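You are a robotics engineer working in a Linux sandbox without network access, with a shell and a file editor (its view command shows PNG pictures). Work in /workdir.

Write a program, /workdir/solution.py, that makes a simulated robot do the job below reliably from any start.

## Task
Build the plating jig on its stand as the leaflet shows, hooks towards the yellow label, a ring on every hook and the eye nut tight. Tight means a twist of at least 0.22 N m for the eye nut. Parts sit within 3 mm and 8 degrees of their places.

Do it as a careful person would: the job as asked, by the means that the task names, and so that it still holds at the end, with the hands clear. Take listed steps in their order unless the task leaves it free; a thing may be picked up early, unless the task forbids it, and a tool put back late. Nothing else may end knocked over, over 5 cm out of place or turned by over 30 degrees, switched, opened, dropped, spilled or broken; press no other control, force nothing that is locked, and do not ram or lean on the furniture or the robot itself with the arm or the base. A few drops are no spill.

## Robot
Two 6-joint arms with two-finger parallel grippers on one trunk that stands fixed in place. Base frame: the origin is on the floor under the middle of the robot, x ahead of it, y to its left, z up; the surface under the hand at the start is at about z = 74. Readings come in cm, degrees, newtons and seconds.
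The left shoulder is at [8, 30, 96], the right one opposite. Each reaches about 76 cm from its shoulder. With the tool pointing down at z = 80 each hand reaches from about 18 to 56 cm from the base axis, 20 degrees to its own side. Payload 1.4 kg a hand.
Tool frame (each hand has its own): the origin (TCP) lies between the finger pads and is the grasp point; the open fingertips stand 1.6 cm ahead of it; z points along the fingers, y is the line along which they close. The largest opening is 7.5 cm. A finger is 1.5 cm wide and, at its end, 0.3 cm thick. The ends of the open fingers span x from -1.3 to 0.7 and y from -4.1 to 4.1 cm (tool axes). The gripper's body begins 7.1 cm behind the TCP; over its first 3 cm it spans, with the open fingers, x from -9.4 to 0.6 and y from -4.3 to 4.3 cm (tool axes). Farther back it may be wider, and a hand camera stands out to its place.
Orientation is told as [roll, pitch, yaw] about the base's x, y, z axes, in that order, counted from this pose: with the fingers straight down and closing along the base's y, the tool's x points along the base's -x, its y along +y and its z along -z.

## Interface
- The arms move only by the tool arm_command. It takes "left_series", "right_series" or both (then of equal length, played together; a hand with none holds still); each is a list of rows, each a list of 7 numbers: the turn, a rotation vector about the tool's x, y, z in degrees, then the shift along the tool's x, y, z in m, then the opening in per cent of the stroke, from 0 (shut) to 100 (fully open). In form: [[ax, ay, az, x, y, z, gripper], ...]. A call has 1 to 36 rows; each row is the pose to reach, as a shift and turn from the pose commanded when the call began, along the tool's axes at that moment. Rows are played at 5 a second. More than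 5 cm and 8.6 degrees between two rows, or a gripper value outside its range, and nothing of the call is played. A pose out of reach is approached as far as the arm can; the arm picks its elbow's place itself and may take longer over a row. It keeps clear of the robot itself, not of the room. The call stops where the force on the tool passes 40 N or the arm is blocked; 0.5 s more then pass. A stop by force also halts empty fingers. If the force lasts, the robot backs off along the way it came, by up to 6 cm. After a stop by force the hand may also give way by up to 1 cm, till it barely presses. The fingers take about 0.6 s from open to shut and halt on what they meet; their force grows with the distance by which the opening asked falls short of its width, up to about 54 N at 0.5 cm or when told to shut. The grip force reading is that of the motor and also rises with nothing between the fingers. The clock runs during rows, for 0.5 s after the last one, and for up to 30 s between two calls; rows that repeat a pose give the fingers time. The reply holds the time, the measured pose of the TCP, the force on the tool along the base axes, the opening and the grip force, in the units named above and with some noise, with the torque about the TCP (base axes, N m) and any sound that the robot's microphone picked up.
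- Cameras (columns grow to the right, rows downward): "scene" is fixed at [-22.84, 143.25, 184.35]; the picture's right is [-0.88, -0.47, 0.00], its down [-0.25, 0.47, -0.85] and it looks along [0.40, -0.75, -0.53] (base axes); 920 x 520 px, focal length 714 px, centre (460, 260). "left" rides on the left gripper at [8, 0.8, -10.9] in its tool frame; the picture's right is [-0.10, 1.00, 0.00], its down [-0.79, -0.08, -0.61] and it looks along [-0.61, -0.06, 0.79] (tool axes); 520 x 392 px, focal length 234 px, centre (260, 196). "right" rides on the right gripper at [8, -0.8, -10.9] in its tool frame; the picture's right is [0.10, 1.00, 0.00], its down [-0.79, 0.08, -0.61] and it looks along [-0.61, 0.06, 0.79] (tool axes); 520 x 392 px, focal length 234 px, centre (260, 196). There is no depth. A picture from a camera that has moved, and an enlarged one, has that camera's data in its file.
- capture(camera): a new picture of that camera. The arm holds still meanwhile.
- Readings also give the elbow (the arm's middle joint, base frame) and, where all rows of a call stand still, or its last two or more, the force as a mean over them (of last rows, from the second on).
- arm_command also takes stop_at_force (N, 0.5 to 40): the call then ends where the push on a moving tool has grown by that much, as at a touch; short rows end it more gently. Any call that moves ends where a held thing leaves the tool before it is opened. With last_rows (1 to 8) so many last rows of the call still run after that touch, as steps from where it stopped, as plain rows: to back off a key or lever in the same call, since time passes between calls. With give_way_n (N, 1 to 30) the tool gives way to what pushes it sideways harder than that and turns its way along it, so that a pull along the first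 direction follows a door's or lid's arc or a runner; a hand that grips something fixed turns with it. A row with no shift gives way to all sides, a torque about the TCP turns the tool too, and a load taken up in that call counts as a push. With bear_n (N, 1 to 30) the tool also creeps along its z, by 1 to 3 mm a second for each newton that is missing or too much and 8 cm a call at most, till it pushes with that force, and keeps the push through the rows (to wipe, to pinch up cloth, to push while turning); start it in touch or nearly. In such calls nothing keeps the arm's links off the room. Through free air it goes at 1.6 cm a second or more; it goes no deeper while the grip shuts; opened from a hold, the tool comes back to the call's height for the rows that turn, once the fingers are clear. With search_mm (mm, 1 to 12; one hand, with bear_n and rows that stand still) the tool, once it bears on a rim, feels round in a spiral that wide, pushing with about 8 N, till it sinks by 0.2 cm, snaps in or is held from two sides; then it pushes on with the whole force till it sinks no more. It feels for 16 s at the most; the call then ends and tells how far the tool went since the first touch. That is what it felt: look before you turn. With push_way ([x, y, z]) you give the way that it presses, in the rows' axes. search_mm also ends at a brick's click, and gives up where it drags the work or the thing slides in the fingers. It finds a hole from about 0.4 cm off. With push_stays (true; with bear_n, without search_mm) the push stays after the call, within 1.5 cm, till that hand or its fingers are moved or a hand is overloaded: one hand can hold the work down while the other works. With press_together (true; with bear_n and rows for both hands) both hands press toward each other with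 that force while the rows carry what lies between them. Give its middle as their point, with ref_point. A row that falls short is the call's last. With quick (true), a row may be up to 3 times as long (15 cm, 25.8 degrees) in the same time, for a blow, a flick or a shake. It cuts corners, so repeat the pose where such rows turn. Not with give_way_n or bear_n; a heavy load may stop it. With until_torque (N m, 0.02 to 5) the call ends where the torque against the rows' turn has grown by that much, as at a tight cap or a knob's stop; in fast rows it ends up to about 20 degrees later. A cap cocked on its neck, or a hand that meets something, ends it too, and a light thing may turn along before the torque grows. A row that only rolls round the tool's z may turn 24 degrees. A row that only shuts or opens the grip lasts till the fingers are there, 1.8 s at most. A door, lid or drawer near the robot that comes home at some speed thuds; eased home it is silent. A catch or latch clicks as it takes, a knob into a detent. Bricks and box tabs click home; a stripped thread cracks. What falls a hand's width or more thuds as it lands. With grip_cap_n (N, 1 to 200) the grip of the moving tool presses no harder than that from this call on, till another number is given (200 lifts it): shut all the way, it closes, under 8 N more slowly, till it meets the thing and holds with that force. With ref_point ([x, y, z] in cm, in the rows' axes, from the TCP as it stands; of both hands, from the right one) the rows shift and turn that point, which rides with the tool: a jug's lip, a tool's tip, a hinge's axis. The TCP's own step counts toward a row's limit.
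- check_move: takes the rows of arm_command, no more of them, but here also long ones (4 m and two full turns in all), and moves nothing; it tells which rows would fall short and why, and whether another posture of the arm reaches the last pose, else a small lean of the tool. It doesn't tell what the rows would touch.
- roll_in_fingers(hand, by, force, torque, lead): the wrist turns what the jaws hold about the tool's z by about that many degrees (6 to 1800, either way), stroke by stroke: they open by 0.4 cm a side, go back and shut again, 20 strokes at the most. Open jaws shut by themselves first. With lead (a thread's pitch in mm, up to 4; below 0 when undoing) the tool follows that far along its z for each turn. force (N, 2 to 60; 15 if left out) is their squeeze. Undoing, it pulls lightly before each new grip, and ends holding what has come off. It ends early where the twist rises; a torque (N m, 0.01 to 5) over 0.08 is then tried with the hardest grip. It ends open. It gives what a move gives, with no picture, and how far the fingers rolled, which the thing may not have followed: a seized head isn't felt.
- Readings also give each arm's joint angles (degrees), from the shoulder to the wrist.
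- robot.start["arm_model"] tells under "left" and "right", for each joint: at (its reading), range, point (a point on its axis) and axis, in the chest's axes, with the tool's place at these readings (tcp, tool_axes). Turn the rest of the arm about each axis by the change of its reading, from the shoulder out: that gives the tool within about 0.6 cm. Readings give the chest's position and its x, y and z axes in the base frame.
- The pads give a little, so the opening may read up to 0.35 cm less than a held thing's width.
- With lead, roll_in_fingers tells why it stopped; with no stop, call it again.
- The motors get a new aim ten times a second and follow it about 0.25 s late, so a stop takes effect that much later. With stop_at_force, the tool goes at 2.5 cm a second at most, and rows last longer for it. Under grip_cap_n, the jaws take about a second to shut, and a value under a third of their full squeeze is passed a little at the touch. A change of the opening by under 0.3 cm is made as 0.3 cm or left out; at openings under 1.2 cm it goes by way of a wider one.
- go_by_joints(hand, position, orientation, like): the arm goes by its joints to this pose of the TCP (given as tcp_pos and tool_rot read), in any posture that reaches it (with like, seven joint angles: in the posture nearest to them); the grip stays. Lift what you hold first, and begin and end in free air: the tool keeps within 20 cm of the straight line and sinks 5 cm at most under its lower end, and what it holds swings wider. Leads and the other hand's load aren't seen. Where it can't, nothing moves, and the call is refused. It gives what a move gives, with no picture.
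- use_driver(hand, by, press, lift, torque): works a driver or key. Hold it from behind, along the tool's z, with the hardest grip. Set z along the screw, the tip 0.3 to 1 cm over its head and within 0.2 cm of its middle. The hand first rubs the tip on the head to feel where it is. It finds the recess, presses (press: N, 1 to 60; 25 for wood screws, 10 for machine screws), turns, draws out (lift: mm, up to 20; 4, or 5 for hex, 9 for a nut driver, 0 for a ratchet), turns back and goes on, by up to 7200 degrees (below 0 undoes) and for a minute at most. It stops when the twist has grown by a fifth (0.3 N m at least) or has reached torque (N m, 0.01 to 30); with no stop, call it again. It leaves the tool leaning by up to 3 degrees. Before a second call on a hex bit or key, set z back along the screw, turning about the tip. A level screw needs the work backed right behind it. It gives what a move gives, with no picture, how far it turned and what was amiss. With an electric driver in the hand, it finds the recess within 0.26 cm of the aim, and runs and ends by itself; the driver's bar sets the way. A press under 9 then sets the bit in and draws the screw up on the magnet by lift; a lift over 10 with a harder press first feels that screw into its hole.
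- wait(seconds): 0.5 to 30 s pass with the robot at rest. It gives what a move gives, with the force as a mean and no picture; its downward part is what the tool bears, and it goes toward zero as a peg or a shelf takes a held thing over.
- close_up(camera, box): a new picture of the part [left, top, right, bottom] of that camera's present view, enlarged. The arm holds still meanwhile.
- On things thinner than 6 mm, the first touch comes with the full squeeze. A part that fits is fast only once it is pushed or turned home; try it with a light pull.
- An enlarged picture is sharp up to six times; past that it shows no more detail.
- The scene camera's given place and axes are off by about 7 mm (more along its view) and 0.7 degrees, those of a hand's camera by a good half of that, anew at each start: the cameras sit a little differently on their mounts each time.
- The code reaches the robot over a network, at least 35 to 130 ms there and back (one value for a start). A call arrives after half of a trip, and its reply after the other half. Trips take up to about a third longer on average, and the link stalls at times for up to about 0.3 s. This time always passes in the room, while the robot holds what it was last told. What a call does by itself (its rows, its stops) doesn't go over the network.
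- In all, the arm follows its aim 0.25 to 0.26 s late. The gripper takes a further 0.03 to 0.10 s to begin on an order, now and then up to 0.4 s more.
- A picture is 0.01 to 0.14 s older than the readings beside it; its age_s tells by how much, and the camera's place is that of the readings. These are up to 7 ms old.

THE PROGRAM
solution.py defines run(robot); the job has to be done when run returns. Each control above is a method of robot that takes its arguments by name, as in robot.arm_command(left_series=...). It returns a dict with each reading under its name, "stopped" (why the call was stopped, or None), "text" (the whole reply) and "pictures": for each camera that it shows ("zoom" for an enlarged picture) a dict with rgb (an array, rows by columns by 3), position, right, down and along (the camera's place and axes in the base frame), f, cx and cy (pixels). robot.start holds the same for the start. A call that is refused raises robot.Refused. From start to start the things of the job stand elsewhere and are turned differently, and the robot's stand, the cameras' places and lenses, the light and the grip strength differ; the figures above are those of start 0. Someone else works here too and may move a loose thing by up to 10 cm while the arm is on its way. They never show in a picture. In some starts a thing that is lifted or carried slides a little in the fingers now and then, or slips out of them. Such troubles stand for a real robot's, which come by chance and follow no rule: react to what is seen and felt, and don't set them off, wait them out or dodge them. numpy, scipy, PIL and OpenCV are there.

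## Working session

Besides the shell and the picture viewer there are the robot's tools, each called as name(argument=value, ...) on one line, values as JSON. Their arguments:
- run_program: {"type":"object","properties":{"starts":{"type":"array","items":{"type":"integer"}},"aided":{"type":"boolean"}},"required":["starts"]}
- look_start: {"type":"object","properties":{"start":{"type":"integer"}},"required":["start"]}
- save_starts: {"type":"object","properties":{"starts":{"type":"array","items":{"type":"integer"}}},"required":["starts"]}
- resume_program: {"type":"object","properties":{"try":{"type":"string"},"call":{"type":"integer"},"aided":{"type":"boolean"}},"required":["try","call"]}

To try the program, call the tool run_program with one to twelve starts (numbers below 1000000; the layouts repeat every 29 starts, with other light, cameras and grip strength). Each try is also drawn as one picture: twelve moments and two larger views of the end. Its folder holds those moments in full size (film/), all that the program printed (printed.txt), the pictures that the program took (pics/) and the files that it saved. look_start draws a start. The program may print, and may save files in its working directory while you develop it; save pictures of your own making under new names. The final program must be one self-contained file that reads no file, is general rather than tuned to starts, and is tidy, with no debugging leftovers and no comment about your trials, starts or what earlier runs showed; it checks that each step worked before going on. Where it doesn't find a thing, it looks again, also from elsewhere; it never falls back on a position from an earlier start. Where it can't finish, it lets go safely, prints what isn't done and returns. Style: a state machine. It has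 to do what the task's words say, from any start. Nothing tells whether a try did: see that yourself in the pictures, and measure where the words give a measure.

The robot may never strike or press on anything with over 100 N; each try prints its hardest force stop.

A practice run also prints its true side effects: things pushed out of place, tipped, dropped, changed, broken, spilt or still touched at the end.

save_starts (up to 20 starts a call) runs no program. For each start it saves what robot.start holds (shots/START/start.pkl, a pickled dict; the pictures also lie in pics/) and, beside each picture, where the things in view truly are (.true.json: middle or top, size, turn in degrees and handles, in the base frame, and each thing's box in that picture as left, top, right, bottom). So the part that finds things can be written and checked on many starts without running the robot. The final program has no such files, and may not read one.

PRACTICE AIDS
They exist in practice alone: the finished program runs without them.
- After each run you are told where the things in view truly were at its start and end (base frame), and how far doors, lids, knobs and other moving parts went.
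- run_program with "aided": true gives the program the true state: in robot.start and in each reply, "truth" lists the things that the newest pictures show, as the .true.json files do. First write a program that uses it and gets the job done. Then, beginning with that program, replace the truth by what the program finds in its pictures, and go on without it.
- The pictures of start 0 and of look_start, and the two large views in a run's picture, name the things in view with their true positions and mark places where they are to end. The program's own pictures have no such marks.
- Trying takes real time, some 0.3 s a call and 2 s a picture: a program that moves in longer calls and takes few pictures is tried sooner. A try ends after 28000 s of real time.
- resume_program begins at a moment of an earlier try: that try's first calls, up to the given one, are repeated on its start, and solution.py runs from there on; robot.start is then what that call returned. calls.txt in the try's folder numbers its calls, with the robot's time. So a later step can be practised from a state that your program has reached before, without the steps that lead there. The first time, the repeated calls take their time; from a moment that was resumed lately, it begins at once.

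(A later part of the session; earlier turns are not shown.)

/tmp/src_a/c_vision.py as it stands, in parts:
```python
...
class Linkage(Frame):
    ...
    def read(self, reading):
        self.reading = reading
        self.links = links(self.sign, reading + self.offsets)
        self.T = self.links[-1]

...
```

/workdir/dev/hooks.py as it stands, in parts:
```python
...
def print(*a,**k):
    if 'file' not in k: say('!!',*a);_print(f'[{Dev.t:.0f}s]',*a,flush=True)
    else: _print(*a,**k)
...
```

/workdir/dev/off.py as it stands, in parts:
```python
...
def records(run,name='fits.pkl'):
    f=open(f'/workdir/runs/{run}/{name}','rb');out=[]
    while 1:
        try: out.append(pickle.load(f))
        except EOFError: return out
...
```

```bash
cd /workdir/runs/020_start88; cat > /tmp/mv.py <<'E'
exec(open('/workdir/dev/off.py').read())
run=sys.argv[1]
for side in ('left','right'):
    rs=[r for r in records(run,'moves.pkl') if r['side']==side]
    print(side)
    for k in range(0,len(rs),max(1,len(rs)//22)):
        g=[r for r in rs[k:k+len(rs)//22] if r['free'] and r['ran']]
        if g: print(g[0]['call'],len(g),'err',np.mean([r['joints']-r['goals'][-1] for r in g],0),'bias',np.mean([r['lag'][:,0] for r in g],0),'scale',g[-1]['lag'][:,1])
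E
python /tmp/mv.py 020_start88; sed -n 215,222p log.txt | cut -c1-200; sed -n 256,268p log.txt | cut -c1-150;  sed -n 808,819p log.txt | cut -c1-150; sed -n 1047,1058p log.txt | cut -c1-150; sed -n 1160,1172p log.txt | cut -c1-150
```

```text
left
1 15 err [ 0.05 -0.02 -0.01 -0.03  0.06  0.11] bias [-0.02  0.01  0.    0.03 -0.01 -0.02] scale [1.13 0.9  1.02 0.92 0.99 0.95]
69 13 err [-0.    0.03 -0.01 -0.08  0.06  0.07] bias [ 0.01 -0.01  0.02  0.04 -0.04 -0.01] scale [1.11 0.91 1.   1.02 1.05 0.96]
124 5 err [ 0.03  0.03  0.08 -0.13  0.14  0.06] bias [-0.02  0.   -0.    0.04 -0.1  -0.03] scale [1.12 0.91 1.02 0.99 1.06 0.96]
140 2 err [-0.42  3.    1.03 -3.84  0.18  0.56] bias [ 0.13 -0.23  0.09  0.04  0.01 -0.03] scale [1.15 0.89 1.04 1.01 1.04 0.96]
182 8 err [-0.42  0.96  0.4  -1.22  0.29  0.37] bias [ 0.27 -0.31  0.1   0.22 -0.19 -0.26] scale [1.1  0.89 1.01 1.04 1.06 1.  ]
231 4 err [-0.37  0.49  0.72 -1.41  0.58  0.49] bias [ 0.28  0.01 -0.28  0.36 -0.29 -0.3 ] scale [1.15 0.85 0.99 1.01 1.04 0.99]
256 6 err [-0.06  0.66  0.84 -2.01  0.84  1.  ] bias [ 0.12 -0.3  -0.08  0.4  -0.34 -0.32] scale [1.1  0.86 0.99 1.   1.04 0.98]
308 5 err [-0.18  0.44  0.68 -1.03  0.66  0.47] bias [ 0.11 -0.39 -0.4   0.57 -0.46 -0.24] scale [1.08 0.89 1.01 1.02 1.   0.97]
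333 7 err [-0.43  0.06  1.   -0.91  0.48  0.14] bias [ 0.39  0.01 -0.48  0.38 -0.31 -0.14] scale [1.05 0.9  1.02 1.03 1.04 1.  ]
362 5 err [-0.17  0.46  0.36 -0.69  0.56  0.34] bias [ 0.13 -0.31 -0.36  0.51 -0.47 -0.22] scale [1.07 0.9  1.   1.02 1.09 1.04]
409 6 err [-0.49  0.46  0.69 -1.78  0.44  0.7 ] bias [ 0.36 -0.26  0.1   0.33 -0.23 -0.31] scale [1.12 0.91 1.   1.02 1.09 1.  ]
447 5 err [-0.21  0.4   0.73 -1.49  0.44  0.7 ] bias [ 0.27 -0.53  0.35  0.22 -0.33 -0.27] scale [1.11 0.94 1.01 1.03 1.1  1.01]
474 6 err [-0.24  0.97  0.39 -1.67  1.02  0.73] bias [ 0.06 -0.27 -0.1   0.34 -0.33 -0.24] scale [1.13 0.91 0.98 1.   1.03 0.97]
526 5 err [-0.17  0.38  0.76 -0.96  0.67  0.07] bias [ 0.15 -0.34 -0.13  0.43 -0.33 -0.2 ] scale [1.11 0.94 1.01 1.   1.04 0.96]
554 6 err [-0.4  -0.09  1.21 -0.97  0.54  0.18] bias [ 0.43  0.05 -0.33  0.56 -0.31 -0.03] scale [1.09 0.95 0.99 1.03 1.03 0.96]
578 7 err [ 0.97 -0.07  1.03 -0.73  1.55  1.23] bias [ 0.03  0.05 -0.33  0.33 -0.26 -0.22] scale [1.11 0.98 0.95 1.03 1.03 0.96]
639 7 err [-0.29  0.65  0.67 -1.58  0.79  1.13] bias [ 0.08 -0.11 -0.14  0.24 -0.25 -0.26] scale [1.09 0.95 0.94 1.   1.01 0.94]
703 4 err [-0.44  1.25 -0.87 -0.31  0.28  0.17] bias [ 0.43 -0.89  0.68 -0.07 -0.19 -0.23] scale [1.09 0.94 0.92 1.02 1.02 0.94]
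720 8 err [ 0.38  0.02  1.16 -1.5   1.21  1.21] bias [ 0.11 -0.18 -0.09  0.25 -0.32 -0.28] scale [1.12 0.98 0.91 1.01 1.08 0.94]
768 7 err [-0.45  1.21 -0.81 -0.18  0.27  0.2 ] bias [ 0.37 -0.63  0.4  -0.1  -0.11 -0.14] scale [1.14 0.98 0.91 1.02 1.07 0.96]
793 5 err [-0.12  0.36  0.48 -0.75  0.32  0.11] bias [ 0.18 -0.55 -0.26  0.61 -0.51 -0.31] scale [1.15 0.97 0.92 1.01 1.08 0.95]
814 8 err [-0.13  0.38  0.55 -0.56  0.74  0.28] bias [ 0.13 -0.22 -0.4   0.49 -0.41 -0.16] scale [1.18 0.95 0.93 0.99 1.06 0.92]
848 6 err [-0.    0.04  0.07 -0.1  -0.16 -0.12] bias [-0.01 -0.02  0.03 -0.01  0.04  0.04] scale [1.17 0.94 0.92 0.99 1.08 0.93]
right
3 5 err [ 0.05 -0.05 -0.   -0.   -0.04 -0.01] bias [-0.03  0.02  0.   -0.    0.04  0.01] scale [1.06 0.94 0.96 0.89 0.96 1.03]
68 5 err [-0.09 -0.16  0.07  0.03  0.35 -0.11] bias [ 0.03  0.03 -0.    0.01 -0.1   0.05] scale [1.11 1.01 0.93 0.9  0.91 1.06]
170 1 err [ 0.06  0.04 -0.32  0.59  0.52  0.07] bias [ 0.59  0.41 -0.53 -0.04 -0.52  0.36] scale [1.11 1.   0.91 0.84 0.91 1.06]
178 1 err [-0.05 -1.06 -0.56 -0.3  -0.45 -1.14] bias [ 0.1   0.13 -0.13  0.13  0.07  0.27] scale [1.11 0.94 0.88 0.86 0.91 1.06]
181 2 err [-0.07 -0.11  0.11 -0.31  0.26  0.04] bias [ 0.04  0.07 -0.06  0.17 -0.12  0.02] scale [1.1  0.95 0.89 0.84 0.96 1.06]
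196 5 err [ 0.02  0.03 -0.05 -0.01 -0.02  0.04] bias [-0.01 -0.01  0.02  0.    0.01 -0.01] scale [1.06 0.95 0.91 0.87 0.97 1.04]
269 4 err [ 0.04 -0.   -0.02  0.05  0.15  0.07] bias [ 0.    0.02  0.   -0.01 -0.07 -0.04] scale [1.05 0.97 0.9  0.88 1.03 1.05]
285 2 err [ 0.07 -0.02 -0.2   0.24  0.1   0.04] bias [-0.06  0.01  0.11 -0.1  -0.1   0.01] scale [1.04 0.97 0.88 0.87 1.02 1.05]
311 5 err [ 0.05 -0.14  0.26 -0.15  0.01 -0.01] bias [-0.03  0.05 -0.08  0.05  0.02 -0.01] scale [1.02 0.97 0.91 0.88 1.07 1.06]
389 3 err [-0.04 -0.06  0.24 -0.19  0.1  -0.14] bias [ 0.    0.01 -0.06  0.11  0.01  0.02] scale [1.01 0.97 0.91 0.87 1.08 1.07]
406 3 err [ 0.15 -0.07 -0.05 -0.02  0.07  0.12] bias [-0.06  0.03  0.02  0.01 -0.03 -0.05] scale [1.02 0.97 0.92 0.88 1.1  1.07]
458 4 err [-0.01 -0.01  0.09 -0.19  0.1   0.11] bias [ 0.01 -0.01 -0.06 -0.04 -0.06 -0.06] scale [1.02 0.99 0.93 0.88 1.11 1.09]
484 2 err [-0.19  0.01 -0.19 -0.19 -0.02 -0.33] bias [ 0.22 -0.02  0.03 -0.09  0.06  0.2 ] scale [1.   0.99 0.93 0.88 1.09 1.06]
500 4 err [ 0.29 -0.03 -0.   -0.06  0.18  0.22] bias [-0.12  0.01  0.    0.02 -0.07 -0.09] scale [1.03 0.98 0.92 0.89 1.1  1.05]
580 4 err [-0.1   0.08 -0.08  0.09 -0.09 -0.02] bias [ 0.04 -0.03  0.04 -0.02  0.05  0.01] scale [1.01 0.98 0.93 0.91 1.11 1.06]
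602 3 err [-0.04 -0.14  0.19 -0.16  0.05 -0.22] bias [ 0.01  0.04 -0.02  0.02 -0.01  0.06] scale [1.01 0.98 0.95 0.92 1.11 1.07]
619 3 err [ 0.01 -0.04  0.06 -0.18  0.06  0.18] bias [ 0.    0.   -0.07  0.17 -0.04  0.  ] scale [1.01 0.99 0.96 0.93 1.11 1.07]
629 5 err [-0.09 -0.05  0.11 -0.18 -0.03 -0.08] bias [ 0.03  0.03 -0.02  0.1  -0.01  0.03] scale [0.99 0.99 0.96 0.92 1.09 1.07]
668 2 err [-0.07 -0.04  0.24 -0.19  0.07 -0.04] bias [ 0.04  0.02 -0.12  0.1  -0.01  0.09] scale [0.99 0.99 0.96 0.92 1.09 1.08]
676 3 err [-0.03 -0.14  0.08 -0.19 -0.04  0.1 ] bias [ 0.01 -0.   -0.02  0.11 -0.04 -0.05] scale [0.99 0.99 0.96 0.94 1.09 1.09]
722 3 err [ 0.12  0.16  0.17 -0.52  0.23  0.16] bias [-0.05 -0.09 -0.08  0.14 -0.11 -0.08] scale [0.99 0.98 0.96 0.93 1.09 1.09]
735 5 err [-0.06 -0.02  0.06 -0.24  0.07  0.01] bias [ 0.03  0.   -0.    0.1  -0.04 -0.01] scale [0.97 0.98 0.95 0.95 1.08 1.09]
815 3 err [-0.12 -0.01  0.05 -0.06  0.14  0.  ] bias [ 0.05  0.   -0.02  0.03 -0.01  0.02] scale [0.96 0.98 0.95 0.94 1.09 1.09]
[302s c170]   mv r 3 at [40.33 -6.55 84.  ] miss [ 0.01 -0.13  0.13] 0.6 F [-3.1, -3.3, 0.2] w 2.53
[302s c171]   p88 r f799 large ring ok q0.83 n116 s0 [-0.01  0.06  0.06  0.03 -0.12  0.11]
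[302s c171] == grasp cpu 85
[304s c172] STOPPED stopped in row 5 (left hand): the held thing left the tool; the commanded pose is now the measured one
[304s c172]   mv r 5 at [40.45 -6.42 81.58] miss [-0.18 -0.18  0.18] 0.4 F [-0.5, -0.5, 1.1] w 2.53
[304s c173]   p89 r f719 large ring ok q0.76 n118 s1 [ 0.06 -0.02  0.04  0.03  0.14 -0.12]
[306s c174]   mv r 5 at [40.76 -5.79 79.79] miss [-0.07  0.36 -0.12] 0.5 F [-3.7, -2.5, 0.5] w 2.53
[308s c175]   mv r 9 at [40.61 -5.89 79.66] miss [-0.22  0.26 -0.23] 0.6 F [-0.5, 0.0, 1.4] w 2.53
[338s c195]   plan left large ring [45.44 -4.18 77.36] z [ 0.45 -0.08 -0.89] cost 0.49 w 0.49 to [50.97 30.18 80.61]
[338s c195] == reach cpu 91
[346s c196]   mv r 23 at [ 18.43 -38.46 105.  ] miss [ 0.05 -0.02  0.1 ] 0.0 F [1.2, 0.6, 1.9] w 1.79
[350s c197]   mv l 12 at [43.56 -1.88 82.47] miss [ 0.61  0.31 -0.77] 1.2 F [-3.9, 3.7, 0.1] w 2.5
[350s c198]   p99 l f810 large ring ok q0.81 n107 s10 [-0.41  0.16 -0.24  1.83 10.9   5.6 ]
[350s c198] == grasp cpu 91
[353s c199]   mv l 11 at [44.73 -2.05 80.5 ] miss [ 0.5   0.42 -0.75] 1.1 F [-4.8, 5.9, -0.2] w 2.5
[353s c200]   p100 l f732 large ring ok q0.92 n99 s2 [-0.26  0.11 -0.19  0.96  0.43 -0.25]
[355s c201]   mv l 4 at [45.12 -2.4  79.3 ] miss [ 0.4   0.16 -0.6 ] 0.8 F [-4.3, 4.2, 1.9] w 2.5
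[358s c202]   mv l 9 at [45.13 -2.36 79.29] miss [ 0.38  0.22 -0.63] 0.8 F [-6.3, 5.6, 0.2] w 2.5
[360s c203]   mv l 9 at [45.29 -2.48 79.57] miss [ 0.54  0.09 -0.35] 0.8 F [-4.4, 3.6, 1.7] w 2.5
[360s c203] !! grasp: the fingers did not get round the large ring
[360s c203] == recover cpu 92
[1025s c544]   plan left bar [66.01 47.25 74.01] z [ 0.5   0.5  -0.71] cost 0.00 w 2.8 to [63.16 48.7  74.  ]
[1025s c544] == reach cpu 167
[1038s c545]   mv l 22 at [63.3  45.22 78.33] miss [-0.28  0.37 -0.49] 0.7 F [-6.0, 0.4, 0.6] w 4.8
[1038s c546]   p227 l f318 bar ok q0.88 n176 s4 [ 0.   -0.32  0.37 -0.01 -0.27 -0.29]
[1038s c546] == grasp cpu 169
[1040s c547]   mv l 5 at [64.23 46.47 76.77] miss [-0.43  0.73 -0.28] 1.0 F [-5.8, -1.6, 1.6] w 4.8
[1040s c548]   p228 l f234 bar ok q0.91 n132 s7 [-0.07  0.39  0.11  0.02 -0.13  0.5 ]
[1042s c549]   mv l 7 at [65.08 47.26 75.79] miss [-0.24  0.54 -0.19] 0.8 F [-7.8, -1.7, 2.4] w 4.8
[1044s c550]   mv l 9 at [65.08 47.29 75.8 ] miss [-0.24  0.62 -0.1 ] 0.9 F [-7.4, -2.0, 2.9] w 4.8
[1047s c551]   mv l 9 at [65.27 47.32 75.86] miss [-0.04  0.64 -0.05] 0.6 F [-7.6, -2.1, 2.3] w 4.8
[1047s c551] !! grasp: the fingers did not get round the bar
[1047s c551] == recover cpu 169
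[1318s c693]   plan left small ring [ 40.42 -19.9   76.63] z [ 0.32 -0.65 -0.69] cost 0.49 w 0.42 to [51.75 29.94 95.97]
[1318s c693] == reach cpu 198
[1331s c694]   mv l 33 at [ 39.91 -16.05  80.63] miss [ 1.29  0.58 -0.96] 2.2 F [-3.1, 4.0, 0.6] w 2.46
[1331s c695]   p283 l f1018 small ring ok q0.82 n68 s8 [ 0.57  0.09  0.2  -0.07  1.86  0.6 ]
[1331s c695] == grasp cpu 202
[1333s c696]   mv l 5 at [ 40.46 -18.02  79.05] miss [ 0.69  0.17 -0.9 ] 1.3 F [-3.9, 4.2, 1.5] w 2.46
[1333s c697]   p284 l f907 small ring ok q0.85 n117 s2 [-0.19 -0.03 -0.06  0.06  0.31 -0.13]
[1335s c698]   mv l 5 at [ 41.02 -18.87  78.3 ] miss [ 0.98  0.31 -0.54] 1.3 F [-3.1, 5.3, 1.7] w 2.46
[1337s c699]   mv l 9 at [ 40.91 -18.8   78.26] miss [ 0.88  0.39 -0.57] 1.2 F [-4.1, 6.6, 2.3] w 2.46
[1340s c700]   mv l 9 at [ 40.6  -19.1   78.31] miss [ 0.57  0.09 -0.52] 0.7 F [-2.9, 5.4, 1.3] w 2.46
[1340s c700] !! grasp: the fingers did not get round the small ring
[1340s c700] == recover cpu 203
[1469s c765]   plan left washer [ 34.26 -20.43  74.25] z [ 0.5  -0.45 -0.74] cost 0.42 w 2.8 to [54.3  17.94 98.75]
[1469s c765] == reach cpu 213
[1475s c766]   mv r 25 at [ 18.37 -38.6  104.65] miss [-0.02 -0.08  0.01] 0.2 F [1.3, 0.9, 1.9] w 1.66
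[1486s c768]   mv l 34 at [ 32.74 -17.99  77.83] miss [ 0.93  0.12 -0.84] 1.4 F [-0.4, 0.0, 1.7] w 4.83
[1486s c769]   p306 l f1168 washer ok q0.99 n100 s1 [-0.17 -0.2   0.01 -0.06 -0.11  0.85]
[1486s c769] == grasp cpu 215
[1487s c770]   mv l 4 at [ 33.62 -19.31  75.78] miss [ 0.74  0.2  -0.93] 0.9 F [-2.7, 4.8, 1.4] w 4.83
[1487s c771]   p307 l f1159 washer ok q0.76 n108 s0 [-0.01 -0.03  0.02 -0.05 -0.06  1.15]
[1489s c772]   mv l 5 at [ 33.89 -19.79  75.66] miss [0.26 0.39 0.06] 1.9 F [-4.6, 9.9, 7.5] w 4.83
[1492s c773]   mv l 9 at [ 34.37 -20.42  75.62] miss [ 0.73 -0.25  0.03] 0.2 F [-6.4, 7.3, 6.9] w 4.83
[1494s c774]   mv l 9 at [ 34.37 -20.35  75.64] miss [ 0.74 -0.19  0.05] 0.9 F [-5.4, 6.2, 4.8] w 4.83
[1494s c774] !! grasp: the fingers did not get round the washer
[1494s c774] == recover cpu 215
```

```bash
cd /workdir/runs/020_start88; sed -n 1213,1330p log.txt | cut -c1-170; head -c 1500 calls.txt
```

```text
[1541s c803]   p315 l f1168 washer ok q0.70 n76 s2 [ 0.09  0.12  0.15  0.24 -1.45  0.21]
[1541s c803] == choose cpu 216
[1541s c803]   plan left nut [46.35 33.7  74.  ] z [ 0.79 -0.16 -0.59] cost 0.00 w 0.7 to [54.24 17.98 99.65]
[1541s c803] == reach cpu 216
[1548s c804]   mv l 17 at [42.92 34.9  79.64] miss [-0.12  0.43 -0.5 ] 1.3 F [1.1, -0.6, 2.0] w 2.66
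[1548s c805]   p316 l f770 nut ok q0.70 n152 s1 [ 0.15 -0.01  0.12 -0.08 -0.15 -0.32]
[1548s c805] == grasp cpu 219
[1550s c806]   mv l 5 at [44.86 34.05 78.22] miss [-0.24  0.08 -0.38] 0.5 F [-2.5, 0.4, 1.7] w 2.66
[1550s c807]   p317 l f675 nut ok q0.78 n147 s1 [ 0.04  0.01 -0.    0.13 -0.04 -0.32]
[1552s c808]   mv l 5 at [45.95 34.05 77.14] miss [-0.34  0.34 -0.55] 1.3 F [-2.0, 0.1, 0.9] w 2.66
[1555s c809]   mv l 9 at [46.23 34.09 77.28] miss [-0.05  0.38 -0.4 ] 1.1 F [-3.4, 0.7, 2.2] w 2.66
[1557s c810]   mv l 9 at [46.35 33.98 77.61] miss [ 0.07  0.27 -0.07] 1.0 F [-2.2, 0.9, 2.6] w 2.66
[1559s c811]   grip (0, 4) 0.67 53.3
[1561s c812]   mv l 6 at [46.25 34.09 80.33] miss [-0.11  0.14 -0.29] 0.6 F [-0.3, -0.4, -3.6] w 0.67
[1561s c813]   p318 l f603 nut ok q0.70 n90 s4 [ 0.04 -0.03  0.07  0.21 -0.74  1.17]
[1561s c813] == bring cpu 219
[1568s c814]   mv l 24 at [ 54.42  18.58 104.7 ] miss [ 0.18  0.49 -0.96] 1.8 F [-4.9, 1.1, -3.2] w 0.67
[1568s c814] == thread cpu 220
[1572s c815]   mv r 18 at [ 43.85  -1.04 109.22] miss [ 0.06  0.01 -0.1 ] 0.3 F [-3.6, -2.3, -2.4] w 1.66
[1572s c816]   p319 l f633 stand ok q0.86 n21 s0 [ 0.06  0.07  0.06 -0.01 -0.06  0.05]
[1572s c816]   p319 l f633 nut ok q0.68 n90 s0 [-0.03  0.03  0.    0.43  0.24  0.05]
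[1572s c817]   p320 r f1168 stand ok q0.89 n19 s0 [ 0.17  0.02  0.17  0.09 -0.14 -0.06]
[1572s c817]   p320 r f1168 nut ok q0.55 n91 s1 [-0.11  0.1   0.06 -0.28 -0.21  0.18]
[1574s c818]   mv l 5 at [ 54.58  18.35 104.01] miss [ 0.26  0.29 -0.42] 1.3 F [5.1, -0.4, 1.2] w 0.67
[1577s c819]   mv l 9 at [ 54.63  18.4  103.97] miss [ 0.32  0.34 -0.46] 1.2 F [4.1, -1.7, 1.1] w 0.67
[1579s c820]   mv l 9 at [ 54.41  18.27 104.28] miss [ 0.1   0.21 -0.15] 0.6 F [5.4, -1.8, 2.0] w 0.67
[1581s c821]   mv r 6 at [ 38.99   2.92 107.7 ] miss [0.02 0.05 0.  ] 0.3 F [2.5, 1.9, 1.7] w 1.66
[1581s c822]   p321 l f623 stand ok q0.88 n16 s0 [ 0.01 -0.07  0.08 -0.03 -0.06 -0.04]
[1581s c822]   p321 l f623 nut ok q0.69 n89 s0 [ 0.01 -0.   -0.   -0.02 -0.   -0.09]
[1581s c823]   p322 r f1168 stand ok q0.68 n19 s0 [ 0.07 -0.    0.07  0.05 -0.05 -0.04]
[1581s c823]   p322 r f1168 nut ok q0.68 n101 s1 [-0.06 -0.02 -0.03 -0.07 -0.07 -0.1 ]
[1583s c824]   mv l 3 at [ 54.13  18.   104.03] miss [-0.18 -0.02 -0.41] 0.6 F [-3.6, -0.1, -4.2] w 0.67
[1586s c825]   mv l 9 at [ 54.3   18.08 104.37] miss [-0.01  0.05 -0.07] 0.2 F [5.2, -0.8, 0.9] w 0.67
[1586s c826]   p323 l f623 stand ok q0.95 n19 s0 [ 0.01 -0.03  0.05 -0.01 -0.05 -0.02]
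[1586s c826]   p323 l f623 nut ok q0.67 n90 s0 [ 0.01 -0.   -0.   -0.01  0.01 -0.01]
[1586s c827]   p324 r f1168 stand ok q0.63 n19 s7 [ 0.05 -0.03  0.02  0.01 -0.01 -0.02]
[1586s c827]   p324 r f1168 nut ok q0.67 n106 s2 [-0.03 -0.02 -0.05  0.01 -0.01 -0.08]
[1588s c828]   mv l 9 at [ 54.29  18.05 103.05] miss [-0.    0.05  0.08] 0.4 F [3.5, -0.5, 0.9] w 0.67
[1588s c828] == release cpu 221
[1590s c829]   grip (2.0, 3) 1.98 0.1
[1592s c830]   mv l 7 at [ 51.84  20.04 105.25] miss [ 0.1   0.07 -0.22] 0.9 F [3.4, -0.8, 1.7] w 1.98
[1592s c830] == check cpu 221
[1592s c831]   p325 l f755 nut ok q0.85 n107 s1 [ 0.02  0.02 -0.16  0.33 -0.39  0.05]
[1592s c831] == choose cpu 221
[1592s c831] == face_nut cpu 221
[1596s c832]   mv r 18 at [ 18.19 -38.63 104.61] miss [-0.17 -0.13 -0.02] 0.7 F [0.7, 0.7, 1.7] w 1.66
[1598s c833]   mv l 5 at [ 51.64  20.27 104.83] miss [ 0.24  0.23 -0.37] 1.0 F [4.2, -0.9, 1.1] w 5.38
[1598s c834]   p326 l f562 stand NO q0.00 n0 s0 [0. 0. 0. 0. 0. 0.]
[1598s c834]   p326 l f562 nut ok q0.76 n103 s3 [ 0.11 -0.05 -0.06  0.21 -0.04 -0.76]
[1598s c834] == wind cpu 221
[1600s c835]   mv l 4 at [ 54.43  18.41 102.61] miss [ 0.17  0.4  -0.53] 1.2 F [-4.1, 0.6, -2.0] w 5.38
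[1600s c836]   p327 l f458 stand NO q0.00 n2 s0 [0. 0. 0. 0. 0. 0.]
[1600s c836]   p327 l f458 nut ok q0.84 n92 s0 [ 0.03 -0.01 -0.02  0.01 -0.19  0.66]
[1601s c837]   mv l 2 at [ 54.31  18.05 102.74] miss [ 0.07  0.03 -0.4 ] 0.5 F [0.6, 1.3, -2.2] w 5.38
[1603s c838]   grip (0, 3) 0.67 52.7
[1606s c839]   mv l 10 at [ 54.27  17.97 102.62] miss [-0.05 -0.06 -0.49] 0.5 F [-6.5, -2.5, 0.0] w 0.67
[1608s c840]   grip (5.4, 3) 5.38 0.0
[1608s c840] == wind cpu 221
[1612s c841]   mv l 17 at [ 54.52  18.29 102.28] miss [ 0.29  0.46 -0.85] 1.3 F [-3.7, 3.1, -2.3] w 5.38
[1612s c842]   p328 l f453 stand NO q0.00 n2 s0 [0. 0. 0. 0. 0. 0.]
[1612s c842]   p328 l f453 nut ok q0.55 n162 s7 [ 0.19  0.31 -0.1  -0.52  0.38  3.48]
[1614s c843]   mv l 4 at [ 54.49  18.28 102.42] miss [ 0.17  0.33 -0.65] 0.9 F [-4.6, 4.3, -2.2] w 5.38
[1615s c844]   grip (0, 3) 3.26 53.2
[1625s c845]   mv l 30 at [ 54.47  17.65 102.32] miss [ 0.   -0.37 -0.69] 0.8 F [-5.0, -3.1, -0.9] w 3.26
[1627s c846]   >> left hand out of reach, approached as far as the arm can: row 1 (row 1: the arm can't take that pose from this posture; short by 0.0 cm and 3.0 degrees)
[1627s c846]   grip (5.4, 3) 5.38 0.1
[1627s c846] == wind cpu 222
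[1632s c848]   mv l 17 at [ 54.26  17.75 102.93] miss [ 0.   -0.12 -0.11] 0.2 F [-4.5, 2.8, -2.1] w 5.38
[1632s c849]   p329 l f455 stand NO q0.00 n0 s0 [0. 0. 0. 0. 0. 0.]
[1632s c849]   p329 l f455 nut ok q0.83 n101 s1 [ 0.01  0.15 -0.08 -0.27 -0.05 -3.43]
[1633s c850]   grip (0, 3) 0.67 53.1
[1644s c851] STOPPED stopped in row 27 (left hand): the torque grew by the amount asked; the commanded pose is now the measured one
[1644s c851]   mv l 27 at [ 54.12  18.02 102.95] miss [-0.31 -0.11  0.02] 0.9 F [0.0, 0.2, 1.9] w 0.67
[1644s c851] == tighten cpu 222
[1645s c852]   mv l 3 at [ 54.13  18.1  102.93] miss [ 0.01  0.06 -0.01] 0.3 F [-5.3, -1.0, 0.0] w 0.67
[1646s c853]   mv l 3 at [ 54.13  18.11 102.93] miss [ 0.    0.06 -0.01] 0.7 F [-5.4, -1.9, -0.1] w 0.67
[1648s c854]   mv l 3 at [ 54.13  18.12 102.93] miss [-0.    0.05 -0.01] 0.7 F [-5.4, -2.4, 0.2] w 0.67
[1649s c855]   mv l 1 at [ 54.13  18.13 102.93] miss [0.   0.01 0.  ] 0.0 F [-2.2, -2.8, -0.8] w 0.67
[1651s c856]   grip (5.4, 3) 5.38 0.0
[1651s c856] == wind cpu 222
[1656s c858]   mv l 17 at [ 54.29  17.81 103.  ] miss [ 0.04 -0.1   0.02] 0.1 F [-4.2, 3.1, -1.7] w 5.38
[1656s c859]   p330 l f465 stand NO q0.00 n0 s0 [0. 0. 0. 0. 0. 0.]
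[1656s c859]   p330 l f465 nut ok q0.81 n160 s13 [-0.49 -0.1  -0.17 -0.18 -0.34  1.07]
[1657s c860]   mv l 2 at [ 54.14  17.87 102.74] miss [ 0.05 -0.01 -0.15] 0.3 F [1.0, 0.2, 0.5] w 5.38
[1658s c861]   grip (0, 3) 3.36 52.4
[1667s c862]   mv l 27 at [ 54.    18.38 102.58] miss [-0.12  0.02 -0.21] 0.8 F [-6.0, -2.5, -1.9] w 3.36
[1669s c863]   grip (5.4, 3) 5.38 0.0
[1669s c863] == wind cpu 222
[1673s c864]   mv l 17 at [ 54.15  17.89 102.72] miss [-0.02  0.01 -0.15] 0.3 F [-4.0, 3.9, -2.6] w 5.38
[1673s c865]   p331 l f450 stand NO q0.00 n0 s0 [0. 0. 0. 0. 0. 0.]
[1673s c865]   p331 l f450 nut ok q0.81 n75 s2 [0.11 0.1  0.05 0.47 0.28 3.89]
[1674s c866]   grip (0, 3) 0.67 53.1
[1685s c867]   mv l 30 at [ 54.14  18.14 102.77] miss [-0.18  0.1  -0.1 ] 1.0 F [-6.9, -1.3, 0.1] w 0.67
[1687s c868]   grip (5.4, 3) 5.38 0.1
[1687s c868] == wind cpu 222
[1692s c869]   mv l 18 at [ 54.17  17.9  102.84] miss [-0.01  0.01 -0.02] 0.2 F [-4.2, 3.2, -1.4] w 5.38
[1692s c870]   p332 l f464 stand NO q0.00 n0 s0 [0. 0. 0. 0. 0. 0.]
[1692s c870]   p332 l f464 nut ok q0.88 n159 s8 [-0.38 -0.14 -0.15  0.35  0.04  0.16]
[1693s c871]   mv l 2 at [ 54.1   17.86 102.74] miss [-0.01 -0.01 -0.07] 0.3 F [3.3, -2.1, 1.2] w 5.38
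[1694s c872]   grip (0, 3) 3.36 52.8
[1703s c873] STOPPED stopped in row 26 (left hand): the torque grew by the amount asked; the commanded pose is now the measured one
[1703s c873]   mv l 29 at [ 53.87  18.15 102.49] miss [-0.21 -0.21 -0.2 ] 9.1 F [1.9, 0.4, 2.7] w 3.36
[1703s c873] == tighten cpu 222
1 2.4 s arm_command
2 5.1 s arm_command
3 7.3 s arm_command
4 10.1 s arm_command
5 13.4 s arm_command
6 13.5 s capture
7 14.0 s close_up
8 14.2 s close_up
9 14.3 s close_up
10 14.7 s close_up
11 14.9 s close_up
12 15.1 s close_up
13 18.8 s arm_command
14 18.8 s capture
15 22.5 s arm_command
16 22.6 s capture
17 22.9 s close_up
18 23.3 s close_up
19 25.5 s arm_command
20 25.6 s capture
21 25.9 s close_up
22 26.3 s capture
23 29.5 s arm_command
24 33.7 s arm_command
25 33.8 s capture
26 34.2 s close_up
27 35.7 s close_up
28 37.8 s close_up
29 39.7 s close_up
30 41.4 s close_up
31 43.3 s capture
32 43.7 s close_up
33 45.8 s close_up
34 47.5 s close_up
35 49.0 s close_up
36 54.7 s arm_command
37 57.8 s arm_command
38 57.9 s capture
39 58.2 s close_up
40 60.4 s close_up
41 62.4 s close_up
42 64.7 s close_up
43 67.2 s close_up
44 71.5 s arm_command
45 71.6 s capture
46 74.9 s arm_command
47 75.0 s capture
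48 77.2 s arm_command
49 77.2 s capture
50 79.5 s arm_command
51 79.6 s capture
52 82.6 s arm_command
53 82.7 s capture
54 83.0 s capture
55 87.0 s arm_command
56 87.0 s capture
57 87.3 s close_up
58 92.6 s arm_command
59 97.2 s arm_command
60 97.3 s capture
61 97.7 s close_up
62 99.4 s close_up
63 101.3 s capture
64 101.6 s close_up
65 103.6 s close_up
66 105.1 s close_up
67 106.5 s close_up
68 113.0 s arm_command
69 116.4 s arm_command
70 116.4 s capture
71 116.8 s close_up
72 118.4 s close_up
73 120.5 s close_up
74 122.7 s close_up
75 125.1 s close_up
76 129.4 s arm_command
77 
```

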